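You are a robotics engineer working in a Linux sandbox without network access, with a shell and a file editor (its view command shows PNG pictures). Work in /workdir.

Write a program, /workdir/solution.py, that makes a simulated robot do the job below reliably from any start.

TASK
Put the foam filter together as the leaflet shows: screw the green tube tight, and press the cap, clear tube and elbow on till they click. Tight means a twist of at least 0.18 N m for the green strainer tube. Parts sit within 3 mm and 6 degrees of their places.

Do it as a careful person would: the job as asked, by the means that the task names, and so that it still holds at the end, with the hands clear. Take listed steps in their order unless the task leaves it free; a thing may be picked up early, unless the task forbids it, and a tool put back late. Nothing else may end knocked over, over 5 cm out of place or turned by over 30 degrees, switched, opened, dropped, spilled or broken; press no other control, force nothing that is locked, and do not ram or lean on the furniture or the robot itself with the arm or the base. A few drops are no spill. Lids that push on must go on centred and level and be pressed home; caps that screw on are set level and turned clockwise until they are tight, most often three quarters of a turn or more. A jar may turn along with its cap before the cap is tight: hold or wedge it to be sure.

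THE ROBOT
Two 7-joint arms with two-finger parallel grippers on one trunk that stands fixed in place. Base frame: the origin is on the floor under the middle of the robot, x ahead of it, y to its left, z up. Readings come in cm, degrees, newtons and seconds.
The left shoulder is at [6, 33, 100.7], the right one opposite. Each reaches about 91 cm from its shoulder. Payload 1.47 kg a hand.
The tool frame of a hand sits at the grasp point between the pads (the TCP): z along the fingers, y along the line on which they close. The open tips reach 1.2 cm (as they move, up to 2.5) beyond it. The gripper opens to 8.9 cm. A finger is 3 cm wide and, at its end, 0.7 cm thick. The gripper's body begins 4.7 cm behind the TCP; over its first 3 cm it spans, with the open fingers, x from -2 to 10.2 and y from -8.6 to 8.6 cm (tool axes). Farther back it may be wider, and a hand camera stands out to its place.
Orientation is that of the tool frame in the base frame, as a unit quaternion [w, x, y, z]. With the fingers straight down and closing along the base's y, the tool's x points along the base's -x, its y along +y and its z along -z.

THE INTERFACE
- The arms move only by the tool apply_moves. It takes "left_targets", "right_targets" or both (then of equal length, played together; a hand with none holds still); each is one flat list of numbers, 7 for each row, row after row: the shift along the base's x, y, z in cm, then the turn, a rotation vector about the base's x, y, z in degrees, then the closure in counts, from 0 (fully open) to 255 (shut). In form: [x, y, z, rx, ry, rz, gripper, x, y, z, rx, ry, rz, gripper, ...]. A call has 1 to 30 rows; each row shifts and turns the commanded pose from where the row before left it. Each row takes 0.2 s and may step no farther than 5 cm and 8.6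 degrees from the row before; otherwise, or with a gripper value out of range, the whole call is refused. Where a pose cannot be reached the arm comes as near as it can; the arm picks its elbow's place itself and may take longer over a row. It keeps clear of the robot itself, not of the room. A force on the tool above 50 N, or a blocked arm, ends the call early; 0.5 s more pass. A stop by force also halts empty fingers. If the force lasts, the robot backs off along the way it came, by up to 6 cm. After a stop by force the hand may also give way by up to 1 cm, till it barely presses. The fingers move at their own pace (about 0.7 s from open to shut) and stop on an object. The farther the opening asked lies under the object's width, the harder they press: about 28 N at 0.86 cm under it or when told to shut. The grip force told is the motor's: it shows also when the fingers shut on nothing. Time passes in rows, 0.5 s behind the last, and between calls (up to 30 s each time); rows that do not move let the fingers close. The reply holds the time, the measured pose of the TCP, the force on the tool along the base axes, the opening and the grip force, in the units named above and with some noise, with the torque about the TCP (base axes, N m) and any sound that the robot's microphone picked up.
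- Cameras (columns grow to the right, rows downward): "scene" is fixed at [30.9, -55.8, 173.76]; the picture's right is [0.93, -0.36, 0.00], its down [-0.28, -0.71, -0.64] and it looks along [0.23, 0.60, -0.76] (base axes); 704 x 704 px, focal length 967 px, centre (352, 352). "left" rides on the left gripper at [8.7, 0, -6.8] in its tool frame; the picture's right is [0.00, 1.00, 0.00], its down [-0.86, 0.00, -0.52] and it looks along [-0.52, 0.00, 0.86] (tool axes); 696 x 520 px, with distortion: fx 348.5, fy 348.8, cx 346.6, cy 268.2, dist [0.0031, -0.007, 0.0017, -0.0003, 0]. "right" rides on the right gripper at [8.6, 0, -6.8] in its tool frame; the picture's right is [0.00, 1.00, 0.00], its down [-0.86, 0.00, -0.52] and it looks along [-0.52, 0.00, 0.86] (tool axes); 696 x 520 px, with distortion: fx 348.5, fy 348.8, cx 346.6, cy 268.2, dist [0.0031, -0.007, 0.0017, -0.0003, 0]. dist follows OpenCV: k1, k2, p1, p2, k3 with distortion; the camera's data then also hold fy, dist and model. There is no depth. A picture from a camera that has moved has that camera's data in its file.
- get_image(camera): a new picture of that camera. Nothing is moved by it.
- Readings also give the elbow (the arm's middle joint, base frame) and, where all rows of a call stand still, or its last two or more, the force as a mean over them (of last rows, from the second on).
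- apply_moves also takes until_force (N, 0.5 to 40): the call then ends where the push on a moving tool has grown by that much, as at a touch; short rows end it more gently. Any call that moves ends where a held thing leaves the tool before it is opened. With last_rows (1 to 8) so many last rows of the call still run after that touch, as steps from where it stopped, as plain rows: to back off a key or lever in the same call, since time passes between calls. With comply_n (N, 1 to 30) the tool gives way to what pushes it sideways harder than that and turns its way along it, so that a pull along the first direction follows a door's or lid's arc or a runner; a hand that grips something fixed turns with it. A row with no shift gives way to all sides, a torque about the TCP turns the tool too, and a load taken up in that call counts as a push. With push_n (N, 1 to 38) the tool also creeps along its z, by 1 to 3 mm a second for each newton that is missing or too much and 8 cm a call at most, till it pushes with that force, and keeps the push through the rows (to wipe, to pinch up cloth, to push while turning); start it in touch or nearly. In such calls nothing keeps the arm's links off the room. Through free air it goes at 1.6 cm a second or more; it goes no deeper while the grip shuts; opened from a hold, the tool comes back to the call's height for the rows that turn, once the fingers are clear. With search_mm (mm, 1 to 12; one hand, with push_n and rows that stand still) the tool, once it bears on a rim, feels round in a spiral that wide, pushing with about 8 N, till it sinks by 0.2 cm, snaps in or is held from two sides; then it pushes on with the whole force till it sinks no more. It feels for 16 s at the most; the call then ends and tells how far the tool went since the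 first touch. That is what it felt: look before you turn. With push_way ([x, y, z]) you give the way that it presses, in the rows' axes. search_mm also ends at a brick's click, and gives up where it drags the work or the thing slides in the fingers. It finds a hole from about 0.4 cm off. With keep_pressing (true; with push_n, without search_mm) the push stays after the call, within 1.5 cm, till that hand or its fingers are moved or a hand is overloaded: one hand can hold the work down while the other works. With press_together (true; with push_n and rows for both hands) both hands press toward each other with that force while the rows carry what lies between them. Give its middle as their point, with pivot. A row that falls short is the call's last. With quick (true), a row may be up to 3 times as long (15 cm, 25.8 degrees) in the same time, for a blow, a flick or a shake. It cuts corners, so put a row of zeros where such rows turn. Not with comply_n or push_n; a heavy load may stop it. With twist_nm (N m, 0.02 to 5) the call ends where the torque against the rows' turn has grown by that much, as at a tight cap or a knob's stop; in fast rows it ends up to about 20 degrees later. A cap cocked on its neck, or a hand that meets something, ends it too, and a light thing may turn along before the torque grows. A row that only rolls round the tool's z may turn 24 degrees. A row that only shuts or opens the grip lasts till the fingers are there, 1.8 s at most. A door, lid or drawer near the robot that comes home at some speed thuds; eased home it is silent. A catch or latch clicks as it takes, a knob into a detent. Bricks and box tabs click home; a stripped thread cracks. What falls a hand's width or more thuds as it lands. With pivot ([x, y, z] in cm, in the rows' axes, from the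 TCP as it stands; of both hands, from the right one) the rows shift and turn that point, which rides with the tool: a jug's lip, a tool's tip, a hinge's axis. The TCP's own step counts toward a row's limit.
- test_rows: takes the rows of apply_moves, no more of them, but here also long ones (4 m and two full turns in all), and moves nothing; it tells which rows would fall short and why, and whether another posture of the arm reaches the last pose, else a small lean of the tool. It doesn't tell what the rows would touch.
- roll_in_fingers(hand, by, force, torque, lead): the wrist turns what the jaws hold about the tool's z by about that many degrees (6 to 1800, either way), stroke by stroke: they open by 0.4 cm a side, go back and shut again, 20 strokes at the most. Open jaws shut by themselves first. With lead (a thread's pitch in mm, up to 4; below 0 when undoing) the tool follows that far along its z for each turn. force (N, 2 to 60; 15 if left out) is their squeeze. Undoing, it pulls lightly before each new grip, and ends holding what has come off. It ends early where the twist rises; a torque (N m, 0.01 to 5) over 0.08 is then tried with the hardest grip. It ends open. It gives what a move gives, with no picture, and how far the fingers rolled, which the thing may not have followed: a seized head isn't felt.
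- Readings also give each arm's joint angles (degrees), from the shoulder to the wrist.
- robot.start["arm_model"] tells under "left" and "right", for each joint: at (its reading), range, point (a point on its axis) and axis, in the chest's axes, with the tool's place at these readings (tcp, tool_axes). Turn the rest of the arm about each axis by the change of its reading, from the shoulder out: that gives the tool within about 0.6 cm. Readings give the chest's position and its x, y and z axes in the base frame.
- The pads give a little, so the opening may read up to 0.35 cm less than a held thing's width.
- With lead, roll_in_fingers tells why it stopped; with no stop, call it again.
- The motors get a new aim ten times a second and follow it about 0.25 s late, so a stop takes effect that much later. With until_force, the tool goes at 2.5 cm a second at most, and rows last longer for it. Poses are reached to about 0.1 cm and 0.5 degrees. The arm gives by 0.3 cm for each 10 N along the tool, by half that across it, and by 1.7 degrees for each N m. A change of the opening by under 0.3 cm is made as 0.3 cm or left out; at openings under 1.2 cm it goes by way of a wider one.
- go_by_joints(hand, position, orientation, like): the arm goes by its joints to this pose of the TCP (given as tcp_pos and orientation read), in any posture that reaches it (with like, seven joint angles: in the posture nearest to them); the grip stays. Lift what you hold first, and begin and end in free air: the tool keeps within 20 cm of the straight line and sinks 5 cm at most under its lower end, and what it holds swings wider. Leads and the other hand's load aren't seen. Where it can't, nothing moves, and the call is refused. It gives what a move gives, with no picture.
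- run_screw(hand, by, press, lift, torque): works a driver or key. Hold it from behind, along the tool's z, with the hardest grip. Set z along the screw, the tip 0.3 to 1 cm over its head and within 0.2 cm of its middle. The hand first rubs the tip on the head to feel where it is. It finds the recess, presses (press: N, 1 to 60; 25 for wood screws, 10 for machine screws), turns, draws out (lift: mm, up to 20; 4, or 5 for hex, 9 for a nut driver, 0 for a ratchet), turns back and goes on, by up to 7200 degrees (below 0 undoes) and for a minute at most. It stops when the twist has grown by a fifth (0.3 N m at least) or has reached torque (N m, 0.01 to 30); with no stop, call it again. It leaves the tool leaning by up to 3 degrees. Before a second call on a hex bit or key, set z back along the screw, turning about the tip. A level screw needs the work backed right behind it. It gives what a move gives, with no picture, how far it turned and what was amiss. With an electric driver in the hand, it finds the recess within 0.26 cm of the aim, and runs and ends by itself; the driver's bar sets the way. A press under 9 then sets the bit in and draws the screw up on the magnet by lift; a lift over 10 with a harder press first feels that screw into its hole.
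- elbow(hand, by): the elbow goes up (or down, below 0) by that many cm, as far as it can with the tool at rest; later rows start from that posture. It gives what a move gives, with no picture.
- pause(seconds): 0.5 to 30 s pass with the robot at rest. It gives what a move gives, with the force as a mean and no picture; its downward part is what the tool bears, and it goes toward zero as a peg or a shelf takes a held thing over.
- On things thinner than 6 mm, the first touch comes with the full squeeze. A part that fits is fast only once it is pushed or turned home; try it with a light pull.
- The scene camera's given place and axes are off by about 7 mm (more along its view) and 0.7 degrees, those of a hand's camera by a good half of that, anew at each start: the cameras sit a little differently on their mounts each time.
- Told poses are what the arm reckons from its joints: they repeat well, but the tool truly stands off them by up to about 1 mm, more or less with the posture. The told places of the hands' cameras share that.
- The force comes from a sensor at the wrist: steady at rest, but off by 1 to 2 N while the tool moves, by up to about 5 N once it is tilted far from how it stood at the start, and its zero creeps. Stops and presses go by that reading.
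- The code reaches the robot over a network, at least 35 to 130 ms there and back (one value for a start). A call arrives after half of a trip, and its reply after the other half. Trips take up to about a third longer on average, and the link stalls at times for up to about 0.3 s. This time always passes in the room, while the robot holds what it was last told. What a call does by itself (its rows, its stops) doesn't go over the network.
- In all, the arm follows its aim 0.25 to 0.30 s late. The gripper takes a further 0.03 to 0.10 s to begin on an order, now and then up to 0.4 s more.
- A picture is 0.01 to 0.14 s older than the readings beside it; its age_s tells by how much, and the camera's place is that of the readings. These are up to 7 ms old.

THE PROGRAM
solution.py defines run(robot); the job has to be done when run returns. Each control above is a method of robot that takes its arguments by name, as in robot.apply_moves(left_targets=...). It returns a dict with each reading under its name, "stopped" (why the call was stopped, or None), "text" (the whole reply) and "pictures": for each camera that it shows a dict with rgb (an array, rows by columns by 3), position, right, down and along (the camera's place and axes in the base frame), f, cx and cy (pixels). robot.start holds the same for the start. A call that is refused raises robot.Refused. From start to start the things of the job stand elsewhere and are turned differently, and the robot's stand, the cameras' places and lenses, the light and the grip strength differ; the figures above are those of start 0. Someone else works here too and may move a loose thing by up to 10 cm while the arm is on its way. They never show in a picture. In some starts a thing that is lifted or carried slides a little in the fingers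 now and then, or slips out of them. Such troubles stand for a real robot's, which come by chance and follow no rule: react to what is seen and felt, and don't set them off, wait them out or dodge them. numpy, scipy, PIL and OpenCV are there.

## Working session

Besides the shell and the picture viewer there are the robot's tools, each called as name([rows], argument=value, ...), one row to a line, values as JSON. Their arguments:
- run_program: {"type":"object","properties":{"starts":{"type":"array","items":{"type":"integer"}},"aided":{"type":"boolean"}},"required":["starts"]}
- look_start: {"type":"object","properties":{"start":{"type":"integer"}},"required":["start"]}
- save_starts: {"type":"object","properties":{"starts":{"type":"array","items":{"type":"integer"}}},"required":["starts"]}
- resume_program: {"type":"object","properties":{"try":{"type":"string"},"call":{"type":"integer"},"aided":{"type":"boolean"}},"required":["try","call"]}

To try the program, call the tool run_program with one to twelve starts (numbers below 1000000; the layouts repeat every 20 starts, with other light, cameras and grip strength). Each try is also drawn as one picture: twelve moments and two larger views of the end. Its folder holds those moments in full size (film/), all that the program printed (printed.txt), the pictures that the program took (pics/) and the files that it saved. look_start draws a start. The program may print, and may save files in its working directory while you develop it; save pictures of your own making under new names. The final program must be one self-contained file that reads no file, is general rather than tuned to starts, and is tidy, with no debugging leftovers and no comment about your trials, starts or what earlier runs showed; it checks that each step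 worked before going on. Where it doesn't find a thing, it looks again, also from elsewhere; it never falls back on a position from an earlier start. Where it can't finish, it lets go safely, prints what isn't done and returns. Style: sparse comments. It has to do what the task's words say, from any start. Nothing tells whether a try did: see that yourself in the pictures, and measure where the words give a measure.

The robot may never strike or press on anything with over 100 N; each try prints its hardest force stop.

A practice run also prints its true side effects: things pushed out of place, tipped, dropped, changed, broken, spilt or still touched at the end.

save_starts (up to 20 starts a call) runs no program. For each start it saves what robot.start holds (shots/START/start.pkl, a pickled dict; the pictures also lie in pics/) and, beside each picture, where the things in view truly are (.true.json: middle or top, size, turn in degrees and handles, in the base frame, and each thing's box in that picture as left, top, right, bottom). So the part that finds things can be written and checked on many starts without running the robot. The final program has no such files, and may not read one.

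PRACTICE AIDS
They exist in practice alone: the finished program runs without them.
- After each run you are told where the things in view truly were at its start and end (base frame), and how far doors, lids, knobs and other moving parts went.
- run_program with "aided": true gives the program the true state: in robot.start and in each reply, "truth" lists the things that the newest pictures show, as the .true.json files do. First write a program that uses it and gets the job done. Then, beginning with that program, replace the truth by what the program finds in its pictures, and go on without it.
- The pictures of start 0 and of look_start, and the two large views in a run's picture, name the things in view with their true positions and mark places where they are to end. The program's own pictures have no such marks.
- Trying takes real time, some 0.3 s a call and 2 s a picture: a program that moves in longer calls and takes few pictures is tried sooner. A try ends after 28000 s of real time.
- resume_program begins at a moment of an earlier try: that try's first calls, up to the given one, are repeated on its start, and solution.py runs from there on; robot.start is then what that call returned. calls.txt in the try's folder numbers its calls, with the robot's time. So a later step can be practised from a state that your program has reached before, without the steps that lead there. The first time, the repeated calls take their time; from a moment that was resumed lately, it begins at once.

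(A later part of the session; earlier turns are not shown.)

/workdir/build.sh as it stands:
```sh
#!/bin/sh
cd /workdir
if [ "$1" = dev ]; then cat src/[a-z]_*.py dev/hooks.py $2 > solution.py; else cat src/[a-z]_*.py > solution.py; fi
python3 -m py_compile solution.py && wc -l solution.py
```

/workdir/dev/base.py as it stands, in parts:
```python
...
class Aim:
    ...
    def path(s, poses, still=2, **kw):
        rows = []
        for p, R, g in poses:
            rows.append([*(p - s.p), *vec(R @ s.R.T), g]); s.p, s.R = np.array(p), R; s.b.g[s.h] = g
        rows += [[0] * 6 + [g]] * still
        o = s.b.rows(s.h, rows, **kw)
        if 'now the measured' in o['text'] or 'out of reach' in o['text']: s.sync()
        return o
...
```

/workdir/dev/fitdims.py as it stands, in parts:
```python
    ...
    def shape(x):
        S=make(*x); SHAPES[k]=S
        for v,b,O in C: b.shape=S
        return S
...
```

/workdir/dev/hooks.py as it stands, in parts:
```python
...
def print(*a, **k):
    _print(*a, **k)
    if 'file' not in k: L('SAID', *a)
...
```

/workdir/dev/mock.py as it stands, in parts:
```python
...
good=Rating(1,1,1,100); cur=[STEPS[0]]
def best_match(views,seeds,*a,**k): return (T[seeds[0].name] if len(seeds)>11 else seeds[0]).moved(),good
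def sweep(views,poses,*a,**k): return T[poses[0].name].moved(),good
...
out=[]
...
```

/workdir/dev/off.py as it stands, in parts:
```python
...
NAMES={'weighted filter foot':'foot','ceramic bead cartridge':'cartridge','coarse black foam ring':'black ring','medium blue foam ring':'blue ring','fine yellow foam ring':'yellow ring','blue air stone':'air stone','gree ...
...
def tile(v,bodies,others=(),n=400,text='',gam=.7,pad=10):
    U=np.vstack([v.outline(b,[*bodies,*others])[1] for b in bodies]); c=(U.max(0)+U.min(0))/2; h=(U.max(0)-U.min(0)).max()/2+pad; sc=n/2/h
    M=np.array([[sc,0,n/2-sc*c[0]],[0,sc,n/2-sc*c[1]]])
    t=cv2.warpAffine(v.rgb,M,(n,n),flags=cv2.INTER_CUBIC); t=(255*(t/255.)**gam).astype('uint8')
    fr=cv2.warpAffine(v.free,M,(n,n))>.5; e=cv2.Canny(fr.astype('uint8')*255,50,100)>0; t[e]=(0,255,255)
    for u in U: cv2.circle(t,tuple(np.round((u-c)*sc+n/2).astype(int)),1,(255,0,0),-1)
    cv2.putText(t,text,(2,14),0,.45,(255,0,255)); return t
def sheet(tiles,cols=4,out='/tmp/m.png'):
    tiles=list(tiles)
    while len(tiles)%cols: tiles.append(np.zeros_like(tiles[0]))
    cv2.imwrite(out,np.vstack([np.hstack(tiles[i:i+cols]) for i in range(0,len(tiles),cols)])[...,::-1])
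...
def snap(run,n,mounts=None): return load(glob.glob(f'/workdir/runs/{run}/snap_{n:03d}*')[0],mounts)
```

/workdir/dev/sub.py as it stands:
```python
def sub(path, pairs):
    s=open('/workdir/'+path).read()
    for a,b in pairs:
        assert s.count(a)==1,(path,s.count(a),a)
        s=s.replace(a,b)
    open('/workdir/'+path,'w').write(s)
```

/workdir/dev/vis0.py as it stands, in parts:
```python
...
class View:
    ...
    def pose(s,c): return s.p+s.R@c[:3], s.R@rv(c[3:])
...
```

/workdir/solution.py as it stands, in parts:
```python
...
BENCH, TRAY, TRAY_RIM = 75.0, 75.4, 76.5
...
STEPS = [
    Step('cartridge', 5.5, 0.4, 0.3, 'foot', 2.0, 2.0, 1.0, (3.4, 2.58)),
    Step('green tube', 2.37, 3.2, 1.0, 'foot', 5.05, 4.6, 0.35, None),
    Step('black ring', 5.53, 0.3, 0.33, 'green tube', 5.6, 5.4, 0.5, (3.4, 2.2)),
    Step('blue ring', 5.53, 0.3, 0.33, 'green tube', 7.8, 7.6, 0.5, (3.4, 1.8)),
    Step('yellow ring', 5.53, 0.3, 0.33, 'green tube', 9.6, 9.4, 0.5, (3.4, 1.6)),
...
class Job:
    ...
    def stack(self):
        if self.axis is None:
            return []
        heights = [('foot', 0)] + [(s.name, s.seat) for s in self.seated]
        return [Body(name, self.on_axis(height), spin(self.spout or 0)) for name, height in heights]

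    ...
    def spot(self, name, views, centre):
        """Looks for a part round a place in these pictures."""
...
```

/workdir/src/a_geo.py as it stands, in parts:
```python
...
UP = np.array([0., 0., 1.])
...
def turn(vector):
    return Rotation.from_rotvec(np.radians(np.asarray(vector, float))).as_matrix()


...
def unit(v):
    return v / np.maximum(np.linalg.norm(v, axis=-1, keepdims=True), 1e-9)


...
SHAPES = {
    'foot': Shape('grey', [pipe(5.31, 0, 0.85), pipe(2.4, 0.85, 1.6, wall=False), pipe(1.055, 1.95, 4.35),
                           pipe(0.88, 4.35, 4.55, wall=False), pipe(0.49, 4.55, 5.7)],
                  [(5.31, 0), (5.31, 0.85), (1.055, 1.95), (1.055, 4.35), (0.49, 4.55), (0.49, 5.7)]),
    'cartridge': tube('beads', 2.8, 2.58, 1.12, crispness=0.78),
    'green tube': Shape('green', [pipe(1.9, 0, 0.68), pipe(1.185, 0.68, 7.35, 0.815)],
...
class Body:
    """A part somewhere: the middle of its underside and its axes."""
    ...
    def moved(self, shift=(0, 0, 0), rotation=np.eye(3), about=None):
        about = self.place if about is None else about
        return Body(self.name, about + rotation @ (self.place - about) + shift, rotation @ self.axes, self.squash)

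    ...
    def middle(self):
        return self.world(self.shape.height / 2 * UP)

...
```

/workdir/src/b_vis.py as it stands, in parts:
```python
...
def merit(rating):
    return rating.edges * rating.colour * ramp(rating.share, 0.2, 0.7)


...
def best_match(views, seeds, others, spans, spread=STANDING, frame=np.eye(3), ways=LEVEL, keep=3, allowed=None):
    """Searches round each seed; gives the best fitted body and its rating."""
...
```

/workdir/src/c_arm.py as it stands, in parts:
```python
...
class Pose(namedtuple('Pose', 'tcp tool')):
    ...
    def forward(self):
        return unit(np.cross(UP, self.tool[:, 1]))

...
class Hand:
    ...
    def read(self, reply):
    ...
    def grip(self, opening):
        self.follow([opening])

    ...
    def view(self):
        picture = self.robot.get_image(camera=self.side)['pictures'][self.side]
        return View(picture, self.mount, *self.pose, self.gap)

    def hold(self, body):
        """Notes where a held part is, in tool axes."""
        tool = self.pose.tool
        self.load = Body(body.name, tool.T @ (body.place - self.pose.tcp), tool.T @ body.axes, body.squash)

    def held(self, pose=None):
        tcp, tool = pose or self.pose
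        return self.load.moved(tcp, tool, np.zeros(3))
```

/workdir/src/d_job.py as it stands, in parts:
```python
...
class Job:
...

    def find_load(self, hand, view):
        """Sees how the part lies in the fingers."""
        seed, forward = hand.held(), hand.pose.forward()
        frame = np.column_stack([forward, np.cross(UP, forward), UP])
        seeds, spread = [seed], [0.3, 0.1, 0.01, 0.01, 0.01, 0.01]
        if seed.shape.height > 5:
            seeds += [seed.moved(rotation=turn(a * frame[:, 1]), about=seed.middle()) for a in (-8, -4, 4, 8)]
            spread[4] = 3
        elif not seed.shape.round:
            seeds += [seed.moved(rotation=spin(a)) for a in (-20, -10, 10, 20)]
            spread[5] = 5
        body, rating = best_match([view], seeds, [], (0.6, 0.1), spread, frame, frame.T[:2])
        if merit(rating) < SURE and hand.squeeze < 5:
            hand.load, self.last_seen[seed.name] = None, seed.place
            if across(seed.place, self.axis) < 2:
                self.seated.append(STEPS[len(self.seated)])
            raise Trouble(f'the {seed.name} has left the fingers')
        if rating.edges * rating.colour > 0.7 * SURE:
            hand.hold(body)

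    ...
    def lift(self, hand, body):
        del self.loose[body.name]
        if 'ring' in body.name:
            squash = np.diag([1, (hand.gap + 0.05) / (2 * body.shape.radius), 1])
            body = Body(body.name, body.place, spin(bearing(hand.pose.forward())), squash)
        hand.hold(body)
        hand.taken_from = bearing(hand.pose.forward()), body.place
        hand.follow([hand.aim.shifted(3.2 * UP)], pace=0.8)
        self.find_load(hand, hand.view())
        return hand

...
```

```bash
cd /workdir && cat > dev/tilt2.py <<'E'
exec(open('/workdir/dev/off.py').read())
import re,collections,multiprocessing as mp
cv2.setNumThreads(1)
jobs=[]
for f in sorted(glob.glob('/workdir/runs/01[456]*/log.txt')):
    run=f.split('/')[-2]; txt=open(f).read()
    for m in re.finditer(r' match \(v(\d+)\) \(<(clear tube|green tube) \[(.*?)\]',txt):
        n=int(m[1]); g=glob.glob(f'/workdir/runs/{run}/snap_{n:03d}*')[0]
        if 'put_on' in g or 'pick' in g: jobs.append((run,n,m[2],m[3]))
def work(j):
    run,n,name,p=j
    v=snap(run,n); fw=unit(np.cross(UP,v.tool[:,1])); frame=np.column_stack([fw,np.cross(UP,fw),UP])
    t=[t for t in v.raw if NAMES.get(t['name'])==name]
    if not t: return None
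    t=t[0]; out=[]; T=[]
    seed=Body(name,np.array([*t['centre'][:2],t['centre'][2]-SHAPES[name].height/2]))
    for a in (0,-4,4,-8,8):
        s=seed.moved(rotation=turn(a*frame[:,1]),about=seed.middle())
        b,r=best_match([v],[s],[],(0.6,0.1),(0.3,0.1,0.01,0.01,3,0.01),frame,frame.T[:2])
        out.append([np.degrees(np.arcsin(b.axes[:,2]@fw)),merit(r),r.edges,r.share])
        if run=='016_start60' and n in(18,21): T.append(tile(v,[b],n=300,text=f'v{n} {out[-1][0]:.1f} {merit(r):.2f} T{t["tilt"]}'))
    return name,np.array(out),run,n,t['tilt'],T
with mp.Pool(2) as P: R=[r for r in P.map(work,jobs) if r]
for name,o,run,n,t,T in R:
    i=o[:,2].argmax(); other=abs(o[:,0]-o[0,0])>2
    if t>=2 or abs(o[i,0])>1.5 or (other.any() and o[other,2].max()>o[0,2]-.05): print(name,run,n,'T',t,' '.join('%5.1f:%.2f'%(a,e) for a,m,e,s in o))
sheet(sum((r[5] for r in R),[]),5)
E
time python3 dev/tilt2.py
```

```text
clear tube 014_start25 70 T 0   0.1:0.65  -3.8:0.70   4.0:0.44  -7.6:0.53   8.6:0.49
clear tube 014_start27 71 T 0  -0.2:0.60  -3.8:0.62   3.5:0.43  -7.7:0.59   7.3:0.38
clear tube 014_start41 64 T 1   0.0:0.62  -3.3:0.70   3.9:0.33  -6.8:0.53   7.1:0.53
green tube 014_start43 17 T 0  -0.1:0.76  -3.0:0.48   4.0:0.62  -7.2:0.39   8.0:0.72
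clear tube 014_start43 64 T 0  -0.1:0.79  -3.4:0.77   4.6:0.55  -7.8:0.65   8.0:0.45
green tube 014_start52 17 T 0  -0.1:0.66  -4.2:0.43   4.5:0.52  -8.1:0.43   8.3:0.62
clear tube 014_start52 64 T 0  -0.0:0.68  -3.5:0.70   5.3:0.58  -7.7:0.57   7.8:0.56
green tube 014_start54 17 T 0   0.2:0.59  -4.7:0.38   5.0:0.55  -7.8:0.37   8.7:0.59
green tube 014_start54 18 T 0   0.3:0.64  -3.8:0.53   3.9:0.55  -7.7:0.54   8.5:0.64
green tube 015_start42 18 T 0   0.4:0.60  -4.8:0.43   4.3:0.54  -6.8:0.53   7.3:0.58
clear tube 015_start44 66 T 0   0.1:0.69  -3.2:0.65   3.9:0.31  -7.7:0.53   8.6:0.37
green tube 015_start48 18 T 0   0.0:0.75  -4.1:0.63   4.9:0.68  -6.8:0.63   7.3:0.72
clear tube 015_start48 64 T 0  -0.1:0.74  -2.8:0.70   2.9:0.54  -7.3:0.54   7.6:0.38
clear tube 015_start53 64 T 0  -0.1:0.67  -3.6:0.67   4.0:0.42  -7.1:0.50   7.7:0.39
clear tube 015_start54 64 T 0   0.1:0.61  -3.3:0.66   4.3:0.57  -8.1:0.50   8.5:0.39
green tube 015_start55 18 T 1  -0.0:0.49  -3.9:0.36   5.1:0.52  -7.8:0.50   9.0:0.54
clear tube 015_start55 64 T 0   0.0:0.71  -3.6:0.67   4.8:0.49  -7.8:0.44   7.3:0.53
clear tube 015_start57 64 T 1  -0.2:0.60  -3.9:0.59   3.7:0.39  -7.2:0.54   9.3:0.25
green tube 015_start59 18 T 0   0.4:0.69  -4.2:0.50   3.8:0.61  -7.0:0.55   8.1:0.70
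clear tube 015_start59 64 T 0  -0.1:0.66  -3.9:0.71   4.3:0.41  -7.9:0.50   8.6:0.40
clear tube 015_start59 65 T 3  -1.3:0.69  -2.6:1.10   4.9:0.54  -7.7:0.75   6.6:0.63
clear tube 015_start59 66 T 3  -0.8:0.83  -2.7:1.14   4.0:0.67  -7.9:0.69   6.6:0.64
clear tube 015_start59 67 T 4   0.8:0.51  -3.7:1.04   4.2:0.56  -8.0:0.66   9.1:0.54
clear tube 015_start59 68 T 4  -0.8:0.52  -3.7:1.08   3.3:0.56  -8.0:0.76   7.7:0.40
clear tube 015_start59 69 T 2  -1.9:1.03  -3.9:0.80   5.1:0.58  -7.0:0.67   7.4:0.50
clear tube 015_start59 70 T 3  -1.2:0.93  -2.8:1.10   3.6:0.62  -8.4:0.79   8.1:0.65
clear tube 015_start59 74 T 0  -0.2:0.67  -4.1:0.67   4.7:0.39  -8.0:0.39   7.9:0.34
green tube 016_start60 18 T 0  -0.2:0.76  -4.7:0.51   4.1:0.69  -7.2:0.49   8.2:0.73
green tube 016_start60 19 T 6   1.1:0.58  -3.3:0.39   2.0:0.55  -7.9:0.43   7.5:0.42
green tube 016_start60 20 T 0   0.2:0.78  -4.2:0.55   3.7:0.68  -6.5:0.57   7.5:0.74
green tube 016_start60 21 T 5   0.5:0.72  -4.6:0.71   4.4:0.52  -7.5:0.49   8.4:0.40
green tube 016_start60 22 T 5  -0.1:0.85  -5.3:0.87   3.1:0.78  -7.0:0.58   7.7:0.38
green tube 016_start61 18 T 0  -0.2:0.72  -2.7:0.35   4.2:0.61  -6.7:0.52   7.1:0.67
clear tube 016_start62 68 T 0  -0.0:0.40  -3.8:0.43   4.0:0.31  -8.5:0.33   8.3:0.23
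green tube 016_start63 17 T 0   0.2:0.75  -3.3:0.34   3.8:0.68  -9.1:0.42   7.6:0.73
clear tube 016_start63 64 T 0   0.1:0.70  -4.2:0.73   3.7:0.43  -8.1:0.50   8.3:0.51
clear tube 016_start63 65 T 4  -0.1:0.71  -2.9:0.68   4.2:1.12  -8.0:0.54   8.1:0.60
clear tube 016_start64 64 T 0  -0.1:0.74  -4.0:0.69   4.1:0.51  -7.3:0.55   8.0:0.45
clear tube 016_start66 66 T 0   0.0:0.68  -3.4:0.68   3.7:0.52  -7.6:0.52   8.3:0.46
clear tube 016_start67 64 T 0   0.3:0.58  -3.7:0.62   4.1:0.48  -7.8:0.55   7.9:0.40
green tube 016_start68 18 T 0   0.0:0.69  -4.0:0.48   4.3:0.58  -6.9:0.49   7.7:0.65
green tube 016_start68 19 T 2  -1.9:0.64  -4.1:0.56   3.5:0.46  -8.5:0.49   7.6:0.43
green tube 016_start68 20 T 1   0.5:0.77  -3.9:0.73   3.2:0.67  -5.8:0.69   6.0:0.70
clear tube 016_start68 66 T 0  -0.1:0.74  -3.7:0.71   4.0:0.43  -6.6:0.56   8.3:0.43
clear tube 016_start70 66 T 1  -0.1:0.72  -3.8:0.70   4.6:0.40  -7.2:0.56   8.4:0.42
green tube 016_start71 18 T 0   0.1:0.80  -4.7:0.48   3.9:0.71  -6.7:0.51   8.2:0.76
real	0m11.365s
user	0m19.046s
sys	0m2.884s
```

View /tmp/m.png

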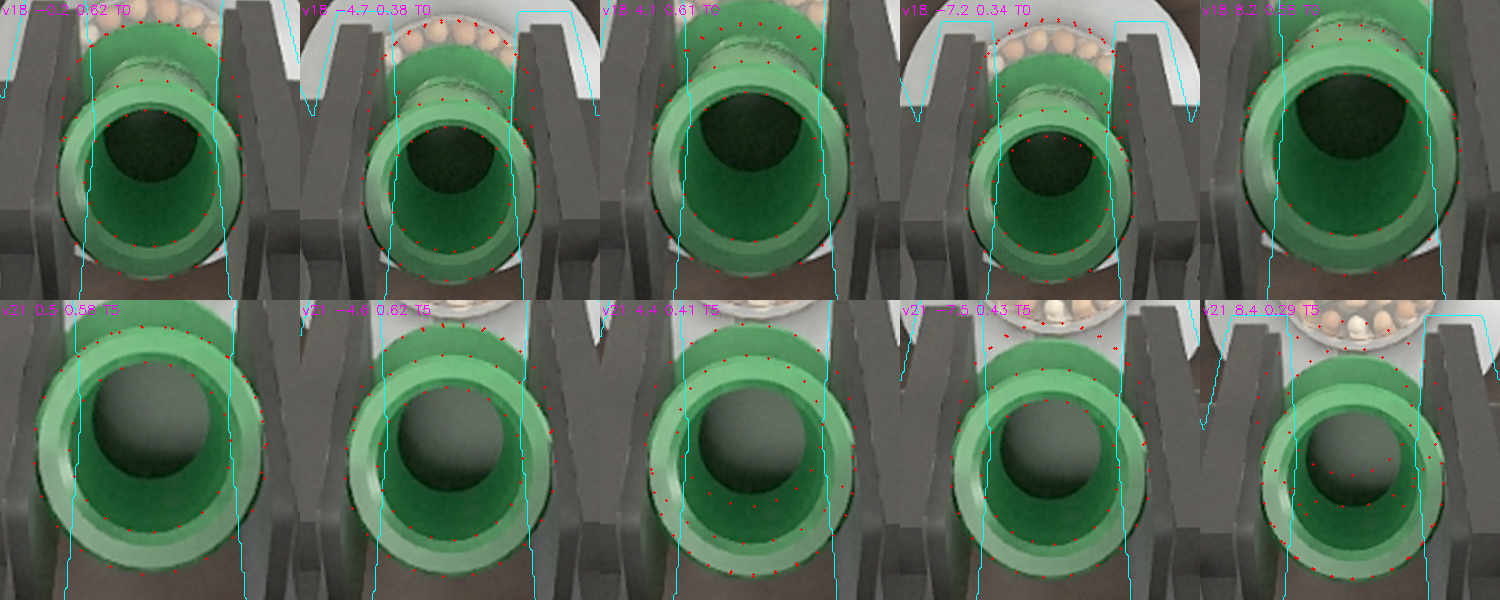

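```bash
cd /workdir && cat > /tmp/e.py <<'E'
import sys; sys.path.insert(0,'dev')
from sub import sub
sub('src/d_job.py',[
("""        seeds, spread = [seed], [0.3, 0.1, 0.01, 0.01, 0.01, 0.01]
        if seed.shape.height > 5:
            seeds += [seed.moved(rotation=turn(a * frame[:, 1]), about=seed.middle()) for a in (-8, -4, 4, 8)]
            spread[4] = 3
""","""        seeds, spans, spread = [seed], (0.6, 0.1), [0.3, 0.1, 0.01, 0.01, 0.01, 0.01]
        if seed.shape.height > 5:
            # Seen end on, a tube could be at almost any tilt; but it only ever shifts, or tips about the grip.
            seeds += [seed.moved(shift * forward) for shift in (-0.4, -0.2, 0.2, 0.4)]
            seeds += [seed.moved(rotation=turn(a * frame[:, 1]), about=seed.middle()) for a in np.linspace(-9, 9, 10)]
            spans, spread[4] = (0.08, 0.1), 3
"""),
("best_match([view], seeds, [], (0.6, 0.1), spread, frame, frame.T[:2])","best_match([view], seeds, [], spans, spread, frame, frame.T[:2])"),
])
E
python3 /tmp/e.py; cat > dev/tilt3.py <<'E'
exec(open('/workdir/dev/off.py').read())
import re,collections,multiprocessing as mp
cv2.setNumThreads(1)
jobs=[]
for f in sorted(glob.glob('/workdir/runs/01[456]*/log.txt')):
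    run=f.split('/')[-2]; txt=open(f).read(); cur=None
    for m in re.finditer(r' match \((v\d+(?: v\d+)?)\) \(<(clear tube|green tube) \[(.*?)\]',txt):
        ns=[int(x[1:]) for x in m[1].split()]; g=glob.glob(f'/workdir/runs/{run}/snap_{ns[0]:03d}*')[0]
        if 'pick' in g and len(ns)==1: cur=[run,m[2],np.array(m[3].split(),float),[ns[0]]]; jobs.append(cur)
        elif 'put_on' in g: cur[3].append(ns[0])
def work(j):
    run,name,p,ns=j; out=[]
    h=Hand.__new__(Hand); h.squeeze=20; job=Job.__new__(Job)
    for i,n in enumerate(ns):
        v=snap(run,n); h.pose=Pose(v.tcp,v.tool); t=[t for t in v.raw if NAMES.get(t['name'])==name]
        if i==0:
            h.hold(Body(name,p if not t else np.array(t[0]['centre'])-SHAPES[name].height/2*UP))
        t0=time.process_time(); job.find_load(h,v); b=h.held(); fw=h.pose.forward()
        if t: out.append([n,np.degrees(np.arcsin(b.axes[:,2]@fw)),t[0]['tilt'],(b.middle()-t[0]['centre'])@fw,time.process_time()-t0])
    return name,run,np.array(out)
with mp.Pool(2) as P: R=P.map(work,jobs)
for name,run,o in R:
    if len(o) and (o[:,2].max()>=2 or abs(o[:,1]).max()>1.2): print(name,run,' '.join('v%d %.1f(%d) e%.2f |'%tuple(r[:4]) for r in o))
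A=np.vstack([o for _,_,o in R if len(o)]); print(len(A),abs(abs(A[:,1])-A[:,2]).max(),A[:,4].mean())
E
time python3 dev/tilt3.py
```

```text
clear tube 015_start50 v66 -1.8(0) e-0.11 | v67 -0.2(0) e-0.20 | v68 -0.1(0) e-0.21 |
clear tube 015_start54 v64 -3.3(0) e0.11 | v65 -0.2(0) e-0.10 | v66 -0.2(0) e-0.08 |
clear tube 015_start59 v64 -0.1(0) e-0.02 | v65 -2.7(3) e-0.10 | v66 -2.6(3) e-0.08 | v67 -3.7(4) e-0.05 | v68 -3.7(4) e-0.09 | v69 -2.0(2) e-0.03 | v70 -2.9(3) e-0.12 |
green tube 016_start60 v16 0.1(0) e0.05 | v17 -0.2(0) e0.07 | v18 -0.3(0) e0.04 | v19 -6.1(6) e0.11 | v20 0.2(0) e0.14 | v21 -4.9(5) e0.08 | v22 -5.3(5) e0.10 |
clear tube 016_start62 v68 -2.1(0) e0.06 | v69 -0.6(0) e-0.03 | v70 -0.0(0) e0.00 |
clear tube 016_start63 v64 0.1(0) e-0.05 | v65 4.1(4) e-0.02 | v66 -0.1(0) e-0.03 |
clear tube 016_start67 v64 -3.7(0) e0.11 | v65 -0.6(0) e-0.15 | v66 -0.1(0) e-0.15 |
green tube 016_start68 v16 0.0(0) e-0.03 | v17 0.1(0) e0.03 | v18 0.1(0) e-0.05 | v19 -2.1(2) e0.02 | v20 0.8(1) e-0.04 |
190 3.6988448425193603 0.06983870614210524
real	0m11.600s
user	0m20.619s
sys	0m1.222s
```

```bash
cd /workdir && cat > /tmp/e.py <<'E'
import sys; sys.path.insert(0,'dev')
from sub import sub
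sub('src/d_job.py',[
("    def find_load(self, hand, view):","    def find_load(self, hand, view, carried=True):"),
("        if seed.shape.height > 5:\n","        if carried and seed.shape.height > 5:\n"),
("""pace=0.8)
        self.find_load(hand, hand.view())
""","""pace=0.8)
        self.find_load(hand, hand.view(), carried=False)
"""),
])
E
python3 /tmp/e.py; awk '/put_on \(.* green/,/inspect \(green/' runs/016_start68/log.txt | grep -v "  \. \[" | cut -c1-170 | sed 's/TEXT stopped in row.*/TEXT stop/'; echo; grep -B8 "work_down" runs/016*/log.txt | grep -c "" ; python3 - <<'E'
import re,glob,collections
for f in sorted(glob.glob('/workdir/runs/01[456]*/log.txt')):
    txt=open(f).read(); out=[]
    for blk in re.split(r'(?= put_on \()',txt)[1:]:
        name=re.match(r' put_on \(\w+ (.*?)\)',blk)[1]; blk=blk.split(' inspect (')[0]
        L=re.findall(r'(lower|work_down) \(.*?\) -> (\S+)',blk); n=0; s=''
        for k,v in L:
            if k=='lower': n+=1
            else: s+=f'{n}{v[0]}'; n=0
        if s!='1T': out.append(f'{name}:{s}')
    print(f.split('/')[-2],*out)
E
```

```text
   98 c64   put_on (right green tube)
  101 c66    match (v17) (<green tube [53.8   5.24 83.5 ] t0.2 ERR [-0.    0.04  0.  ] T0> R[ 0.58  0.65  0.99 40.  ])
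  101 c66    find_stack  -> True (<foot [58.99  9.3  75.  ] t0.0 ERR [ 0.09 -0.    0.  ] T0>) 
  102 c68    match (v18) (<green tube [58.23  8.71 82.58] t7.6 ERR [-0.77 -0.69 -0.02] T0> R[ 0.62  0.63  0.99 38.  ])
  106 c71      TEXT stop
  107 c72      TEXT stop
  107 c72     lower (85.41) -> 1.48  
  112 c75      TEXT stop
  112 c75     lower (85.41) -> 1.48  
  116 c78      TEXT stop
  116 c78     lower (85.41) -> 1.44  
  121 c81      TEXT stop
  121 c81     lower (85.41) -> 1.39  
  121 c81    work_down (85.41 1.05) -> False  
  124 c84    match (v19) (<green tube [54.46  5.77 83.5 ] t2.6 ERR [ 0.16  0.17 -0.  ] T2> R[ 0.58  0.67  0.99 35.  ])
  124 c84    find_stack  -> True (<foot [58.97  9.28 75.  ] t0.0 ERR [ 0.07 -0.02  0.  ] T0>) 
  125 c86    match (v20) (<green tube [58.92  9.25 82.47] t0.3 ERR [ 0.02 -0.05 -0.03] T1> R[ 0.62  0.65  0.99 37.  ])
  129 c89      TEXT stop
  130 c90      TEXT stop
  130 c90     lower (85.43) -> 1.16  
  135 c93      TEXT stop
  135 c93     lower (85.43) -> 0.60  
  135 c93    work_down (85.43 1.05) -> True  
  136 c94    grip (3.67) -> None gap 3.68 0.1 J[ -26.   73.   79.  109. -118.   46.   63.] 
  138 c95   inspect (green tube)

1109
014_start25
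014_start27 yellow ring: clear tube:2T
014_start41 green tube:2T
014_start43 elbow:2T
014_start46 green tube:2T cap:2T clear tube:2T
014_start49 green tube:2T clear tube:2T
014_start52 cartridge:2T clear tube:2T elbow:2T
014_start54 green tube:2T
015_start40 clear tube:2T elbow: elbow: elbow: elbow:
015_start42
015_start44
015_start48
015_start50 green tube:2T clear tube:2T
015_start51
015_start53 clear tube:2T
015_start54 green tube:2T clear tube:2T elbow:2T
015_start55
015_start57
015_start58
015_start59 clear tube:4F4F4F
016_start60 green tube:4F4F1T
016_start61 clear tube:2T
016_start62 cap:2T clear tube:2T
016_start63
016_start64 blue ring:2T elbow:4T
016_start65
016_start66 clear tube:2T
016_start67 clear tube:2T
016_start68 green tube:4F2T elbow:2T
016_start69
016_start70 green tube:2T clear tube:2T
016_start71 clear tube:2T
```

```bash
cd /workdir && grep -h -B1 -A2 "left the tool" runs/016*/log.txt | cut -c1-135 | sed 's/TEXT stopped in \(row [0-9]*\).*left the tool.*/LEFT \1/' | head -70
```

```text
  400 c263    match (v45) (<yellow ring [70.54 18.63 88.77] t0.2 ERR [0.04 0.03 0.07] T0> R[ 0.91  0.73  0.99 92.  ])
  403 c266      LEFT row 5
  403 c266        . [70.26, 18.62, 89.29] F [-0.1, 0.2, -0.2] Mz -0.03 gap 5.24 1.4
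  404 c267        . [70.22, 18.62, 88.9] F [0.1, 0.2, 0.1] Mz -0.02 gap 5.24 1.0
--
  325 c201    match (v34) (<blue ring [59.85  5.68 88.75] t0.1 ERR [ 0.05 -0.02  0.05] T0> R[ 0.91  0.7   0.99 98.  ])
  329 c204      LEFT row 5
  329 c204        . [59.77, 5.74, 89.1] F [-0.5, 1.1, 0.1] Mz -0.03 gap 5.24 0.9
  331 c205        . [59.78, 5.77, 88.78] F [-0.9, 0.8, 0.4] Mz -0.01 gap 5.43 9.3
--
  294 c186    match (v27) (<black ring [76.47 -0.24 88.75] t0.2 ERR [-0.03 -0.04  0.55] T4> R[ 0.9   0.38  0.99 91.  ])
  298 c189      LEFT row 5
  298 c189        . [76.38, -0.11, 89.39] F [-2.5, 1.6, -0.4] Mz -0.06 gap 5.18 1.2
  299 c190        . [76.35, -0.11, 88.85] F [-2.5, 1.7, -0.4] Mz -0.05 gap 5.4 5.3
--
  377 c258    match (v45) (<yellow ring [76.52 -0.27 88.78] t0.1 ERR [ 0.02 -0.17  0.08] T0> R[ 0.9   0.72  0.99 91.  ])
  381 c261      LEFT row 6
  381 c261        . [76.29, -0.07, 89.06] F [-3.0, 0.8, -0.2] Mz -0.07 gap 5.26 1.4
  382 c262        . [76.31, -0.09, 88.83] F [-2.8, 1.0, 0.0] Mz -0.04 gap 5.26 0.7
--
  347 c230    match (v41) (<yellow ring [55.78 15.33 88.71] t0.2 ERR [0.08 0.03 0.11] T0> R[ 0.91  0.75  0.99 96.  ])
  351 c233      LEFT row 6
  351 c233        . [55.47, 15.37, 88.93] F [0.5, -0.6, -0.6] Mz 0.05 gap 5.44 5.7
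  352 c234        . [55.44, 15.36, 88.85] F [0.5, -0.4, -0.4] Mz 0.03 gap 5.56 12.8
--
  275 c170    match (v27) (<black ring [67.98 -2.4  88.64] t0.4 ERR [0.08 0.   0.14] T1> R[ 0.89  0.56  0.99 92.  ])
  278 c173      LEFT row 5
  278 c173        . [67.8, -2.27, 89.42] F [0.3, -0.9, 0.0] Mz 0.1 gap 5.25 0.7
  280 c174        . [67.79, -2.23, 88.78] F [0.2, -0.6, -0.4] Mz 0.06 gap 5.45 9.2
--
  349 c230    match (v41) (<yellow ring [67.87 -2.32 88.66] t0.3 ERR [ 0.07 -0.02  0.46] T2> R[ 0.93  0.52  0.99 99.  ])
  352 c233      LEFT row 5
  352 c233        . [67.63, -2.15, 89.29] F [0.5, -0.8, -0.4] Mz 0.09 gap 5.25 1.5
  353 c234        . [67.62, -2.16, 88.88] F [1.5, 0.0, 0.8] Mz 0.11 gap 5.2 0.9
--
  304 c179    match (v27) (<black ring [66.42 -0.61 88.7 ] t0.2 ERR [0.02 0.19 0.1 ] T0> R[ 0.89  0.64  0.99 91.  ])
  308 c182      LEFT row 6
  308 c182        . [66.25, -0.67, 89.18] F [-0.1, 0.7, -0.5] Mz 0.06 gap 5.19 1.0
  309 c183        . [66.19, -0.57, 88.75] F [0.2, -0.2, -0.2] Mz 0.02 gap 5.43 5.5
--
  379 c237    lower (78.50) -> 0.03  
  382 c239     LEFT row 4
  384 c240    grip (5.20) -> None gap 5.19 0.9 J[ -50.   76.   74.  114. -123.   47.   66.] 
  385 c242    match (v41) (<yellow ring [66.7  15.53 78.79] t0.0 ERR [0.   0.13 0.19] T0> R[ 0.91  0.74  0.99 96.  ])
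--
  301 c193    match (v27) (<black ring [60.02 18.32 88.73] t0.0 ERR [-0.18 -0.08 -0.07] T0> R[ 0.9   0.61  0.99 92.  ])
  305 c196      LEFT row 7
  305 c196        . [59.71, 18.6, 89.02] F [-1.4, -2.1, 1.1] Mz 0.03 gap 5.24 1.1
  306 c197        . [59.71, 18.59, 88.91] F [-0.8, -1.4, 0.1] Mz 0.06 gap 5.24 1.1
--
  364 c247    match (v41) (<yellow ring [60.01 18.36 88.77] t0.3 ERR [-0.19 -0.04 -0.03] T0> R[ 0.92  0.81  0.99 97.  ])
  367 c250      LEFT row 5
  367 c250        . [59.7, 18.59, 89.29] F [-0.2, -0.6, -0.3] Mz 0.06 gap 5.19 1.1
  368 c251        . [59.74, 18.6, 88.82] F [-0.5, -0.7, -0.2] Mz 0.04 gap 5.19 0.7
--
  357 c239    match (v45) (<yellow ring [57.41 -8.19 88.75] t0.1 ERR [0.01 0.01 0.05] T0> R[ 0.91  0.75  0.99 93.  ])
  360 c242      LEFT row 5
  360 c242        . [57.26, -8.1, 89.18] F [0.7, 1.9, 0.6] Mz -0.05 gap 5.2 1.5
  361 c243        . [57.2, -8.12, 88.87] F [-0.2, 0.3, 0.6] Mz -0.02 gap 5.48 7.6
--
  353 c224    match (v34) (<blue ring [63.42 -2.09 88.68] t0.3 ERR [0.12 0.01 0.08] T0> R[ 0.91  0.7   0.99 99.  ])
  357 c227      LEFT row 5
  357 c227        . [63.33, -2.11, 89.38] F [-0.5, -0.9, -0.7] Mz 0.07 gap 5.18 0.9
  358 c228        . [63.29, -2.07, 88.85] F [0.3, -1.2, -0.6] Mz 0.07 gap 5.5 8.0
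--
  389 c253    lower (78.44) -> -0.00  
  392 c255     LEFT row 4
  393 c256    grip (5.20) -> None gap 5.18 0.8 J[ -59.   73.   76.  130. -127.   48.   72.] 
  395 c258    match (v41) (<yellow ring [59.32 15.89 78.74] t0.1 ERR [ 0.12 -0.01  0.14] T0> R[ 0.91  0.74  0.99 95.  ])
--
```

```bash
cd /workdir && cat > dev/foot2.py <<'E'
exec(open('/workdir/dev/off.py').read())
import re
txt=open('/workdir/runs/015_start40/log.txt').read()
for m in list(re.finditer(r' match \(v(\d+) v(\d+)\) \(<foot',txt))[:9]:
    V=[snap('015_start40',int(n)) for n in m.groups()]
    j=Job.__new__(Job); j.loose={}; j.last_seen={}; j.seated=list(STEPS[:-1]); j.spout=39; j.axis=np.array([64.,24,75])
    d=V[0].axes[:,2]; c=V[0].eye+d*(TRAY-V[0].eye[2])/d[2]
    print(m.groups(),c,j.spot('foot',V,c),j.axis)
E
python3 dev/foot2.py; ./build.sh; grep -n '#\|"""' solution.py | cut -c1-150; python3 -m pyflakes solution.py 2>&1 | head
```

```text
('75', '76') [70.22 18.97 75.4 ] True [70.33 18.55 75.  ]
('77', '78') [67.96 11.38 75.4 ] True [70.37 18.55 75.  ]
('79', '80') [67.88 33.49 75.4 ] True [70.29 18.5  75.  ]
('81', '82') [48.12 11.39 75.4 ] False [64. 24. 75.]
('83', '84') [47.96 33.38 75.4 ] False [64. 24. 75.]
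('85', '86') [ 68.1  -10.62  75.4 ] False [64. 24. 75.]
('87', '88') [ 48.01 -10.55  75.4 ] False [64. 24. 75.]
('89', '90') [ 68.24 -32.72  75.4 ] False [64. 24. 75.]
('91', '92') [ 48.35 -32.69  75.4 ] False [64. 24. 75.]
1324 solution.py
1:"""Builds the foam filter. All lengths are in cm, angles in degrees, forces in N."""
43:    """Tool axes with the fingers leaning towards the heading and the camera on top."""
48:    """How far the tips reach beyond the TCP; they swing on an arc."""
53:    """The lowest edge of the leaning fingers, in tool axes."""
57:# ---------------------------------------------------------------- shapes
68:    """Rows of a point on the circle and the tangent there."""
77:    """A part as pipes and rims, with sample points on its walls, skin and inside."""
99:        """Which points have some of this shape between them and the eye."""
155:    """A part somewhere: the middle of its underside and its axes."""
184:# ---------------------------------------------------------------- seeing
195:    """Mean match of the edge field with the normals, every direction counting about the same."""
202:    """One picture of a hand's camera. mount is that camera's shift and turn off its told place."""
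247:        """Edge direction as a doubled angle, of length near 1 on any edge that stands out of the grain."""
255:        """How well each pixel suits a part's colour, 0 to 1."""
276:        """The body's edge points in sight, their pixels and the edge normals there."""
288:        # Edges seen end on keep fewer of their points.
306:        """Agreement of edges and colour for the bodies shifted together by each grid step along the ways."""
327:        """How much of the body is in the picture, and how well its edges and colour agree there."""
339:        """The picture's edges within reach (pixels) of the body's outline."""
364:    """Bodies that may move as one, by about so many cm and degrees along and about the frame's axes."""
382:    """One robust least-squares step that lays the outlines on the marks; may also correct a camera's mount."""
426:    """Mean rating over the views that show enough of the body."""
437:    """The best score within spans along two ways, and the shift that gives it."""
446:    """Searches round each seed; gives the best fitted body and its rating."""
461:    """Looks for a part in each of these poses all over the bench within radius of a place."""
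478:    """Where the small air nipple stands on the cap's top."""
488:# ---------------------------------------------------------------- the arms
495:    """Something isn't as the step needs it."""
527:    """Balls that fill the hand and wrist: x, y, z in tool axes, and radius."""
538:    """The least distance of the hand, and of its load (points in tool axes), from these points."""
577:        """Leads the aim through poses and finger openings; tells whether nothing stopped it."""
594:                # A lightly held ring can seem to have left the tool; the next picture tells.
608:        """A move that begins in free air."""
620:        """Goes straight down to a height of the TCP, past light touches; tells how much is missing."""
630:        """Lowers the load to within slack of a height, wiggling it under a light push where it catches."""
640:        """The aim at which the springy arm pushes straight down from this pose."""
652:        """How awkward a pose is for the arm; up to about 1 is easy."""
660:        """A pose high on the hand's own side from which its camera sees half the bench."""
664:        """Goes to the overlook by the joints, with the elbow out."""
670:        """How far the elbow has swung outwards from the top of its circle, and that circle's radius."""
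681:        """Keeps the elbow out to the side; straight up, shoulder and wrist would both lose a way to turn."""
689:        """A long move through free air, in legs short enough for the elbow to be kept out."""
704:        """Notes where a held part is, in tool axes."""
713:# ---------------------------------------------------------------- the job
715:# hold: height of the grip on the part; release, seat: its underside over the bench when let go and when home;
716:# slack: a part that stops farther than this over its release height has caught on a rim;
717:# press: the fingers' opening, and the height on the part, at which their edges push it down.
746:    """The ways a part may stand at a place."""
764:    """The least effort, and the heading that takes it."""
775:    # ------------------------------------------------------------ what is where
800:        """The middle of the loose parts that are laid out with this one, if any is known."""
808:    # ------------------------------------------------------------ getting about
811:        """Moves to the goal over whatever stands in between."""
838:        """Pictures from a little way back and from the hover pose, where the hand stays."""
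863:        """The easiest hand and pose for work at the stack."""
874:    # ------------------------------------------------------------ finding
877:        """Finds the parts from above, and corrects each camera's mount on them."""
898:        """Shifts and turns the camera on its mount till its views agree on where the parts are."""
918:        """Looks for a part round a place in these pictures."""
928:        """Looks for a part where it last was, then on its tray, then all over the bench."""
941:        """Lays the stack, and then the part that carries the next one, on the pictures."""
956:        """Sees how the part lies in the fingers."""
961:            # Seen end on, a tube could be at almost any tilt; but it only ever shifts, or tips about the grip.
977:    # ------------------------------------------------------------ picking up and putting on
980:        """The hand, headings and lean that suit both the part's place and the stack."""
1047:        """The pose that holds the load upright with its underside at a place."""
1082:        """Lowers the load till it rests in its place; over is the TCP's height above its underside."""
1090:        # The tube pushes the ring round again; a tight grip would now clamp it.
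1096:        """Looks at the stack; gives the newest part as it sits there, and the pictures."""
1117:    # ------------------------------------------------------------ making fast
1120:        """The hand and lean with the widest easy swing round the stack, and that swing's ends."""
1135:        """The pose, raised till the fingers are over the stack."""
1140:        """Brings the open fingers down on both sides of the stack."""
1152:        """Turns the tube clockwise, stroke by stroke, bearing down so that the foot stays put."""
1153:        # Just over the flange the fingers cannot slide down the tube.
1170:            """Grips and pushes down with about that force; tells the depth that takes."""
1185:            """Whether two of a few small turns under a firm push meet the full twist."""
1200:            # The torque's zero wanders as the wrist turns, so each stroke goes in short legs.
1227:        """Pushes the part straight down with the fingers' edges; one that clicks, harder and harder till it does."""
1248:        # Fingers that spring up while still shut would pull the part off again.
1252:    # ------------------------------------------------------------ the steps
1259:        # The stone's depth is hard to see inside the tube, but it shows where it sticks out.
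1270:        # The spout is to stand over the cap's nipple, so the nipple goes where the hand can bring the spout.
1288:        """Lets go of the stack, puts back whatever is held and takes both hands out of the way."""
python3.13: No module named pyflakes
```

```bash
cd /workdir && python3 - <<'E'
import re,glob
drop=['The ways a part may stand at a place.','Looks for a part round a place in these pictures.','Sees how the part lies in the fingers.',
'The pose, raised till the fingers are over the stack.','Brings the open fingers down on both sides of the stack.','Moves to the goal over whatever stands in between.',
'Goes to the overlook by the joints, with the elbow out.','Mean rating over the views that show enough of the body.','Searches round each seed; gives the best fitted body and its rating.',
'Looks for a part in each of these poses all over the bench within radius of a place.','The least effort, and the heading that takes it.','Which points have some of this shape between them and the eye.']
for f in glob.glob('src/*.py'):
    s=open(f).read()
    for d in drop: s=re.sub(r' *"""'+re.escape(d)+'"""\n','',s)
    open(f,'w').write(s)
E
./build.sh; awk 'length>120' solution.py | wc -l; grep -n "open(\|pickle\|truth\|import" solution.py; python3 - <<'E'
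import ast,re
s=open('/workdir/solution.py').read(); t=ast.parse(s)
names=[n.name for n in ast.walk(t) if isinstance(n,(ast.FunctionDef,ast.ClassDef))]+[x.id for n in t.body if isinstance(n,ast.Assign) for x in ast.walk(n.targets[0]) if isinstance(x,ast.Name)]
print('unused:',[n for n in names if len(re.findall(r'\b'+n+r'\b',s))<2])
E
python3 dev/mock.py 0 5 13; cp solution.py /workdir/final_v1.py.txt
```

```text
1312 solution.py
0
2:from collections import namedtuple
3:from contextlib import suppress
5:import cv2
6:import numpy as np
7:from scipy.ndimage import gaussian_filter1d
8:from scipy.spatial.distance import cdist
9:from scipy.spatial.transform import Rotation
unused: ['run']
0 (148, 'clear', 'put_on', 'r', 40, 55, 5, 24, -5, 80, 3) (-85, 'clear', 'park', 'r', 13, -5, -192, -89, 179, 69, 1) 0.0 6.031 0 90 63 992 101 Trying again: the clear tube does not go on. Trying again: the clear tube does not go on. Trying again: the clear tube does not go on. Giving up: the clear tube does not go on. Not done: clear tube, elbow
5 (152, 'green', 'put_on', 'r', 42, 70, 0, 26, -10, 45, 16) (-48, 'green', 'park', 'r', 4, 117, -174, 141, 224, 180, 34) 0.0 6.045 0 84 62 554 53 Trying again: the green tube does not go on. Trying again: the green tube does not go on. Trying again: the green tube does not go on. Giving up: the green tube does not go on. Not done: green tube, black ring, blue ring, yellow ring, air stone, cap, clear tube, elbow
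13 (143, 'green', 'put_on', 'r', 49, 88, -161, 36, 155, 114, 6) (-193, 'green', 'put_on', 'r', -132, -83, -33, 374, -168, 64, 30) 0.0 7.078 0 71 63 1282 131 Trying again: the green tube does not go on. Trying again: the green tube does not go on. Trying again: the green tube does not go on. Trying again: the clear tube does not go on. Trying again: the clear tube does not go on. Trying again: the clear tube does not go on. Giving up: the clear tube does not go on. Not done: clear tube, elbow
home [-92, 67, 126, 128, -69, 82, 47] jumps [152, 148, 143] lims [-193, -85, -48] sv [0.0, 0.0, 0.0] resets 6.384666666666667 elbow z 71 y 63 time 942.6666666666666
```

```bash
cd /workdir && sed -i 's/if len(seeds)>11 else/if len(seeds)==12 else/' dev/mock.py && python3 dev/mock.py; rm -f final_v1.py.txt; mkdir -p old && cp solution.py old/v1.py; md5sum solution.py
```

```text
home [-92, 67, 126, 128, -69, 82, 47] jumps [18, 18, 17, 17, 17, 17, 17, 17, 17, 17] lims [14, 14, 15, 16, 16, 17, 17, 17, 18, 19] sv [0.25, 0.25, 0.25, 0.26, 0.27, 0.27] resets 2.0087499999999996 elbow z 98 y 63 time 555.9
febbfe86e905211943689d6304dfb4d7  solution.py
```

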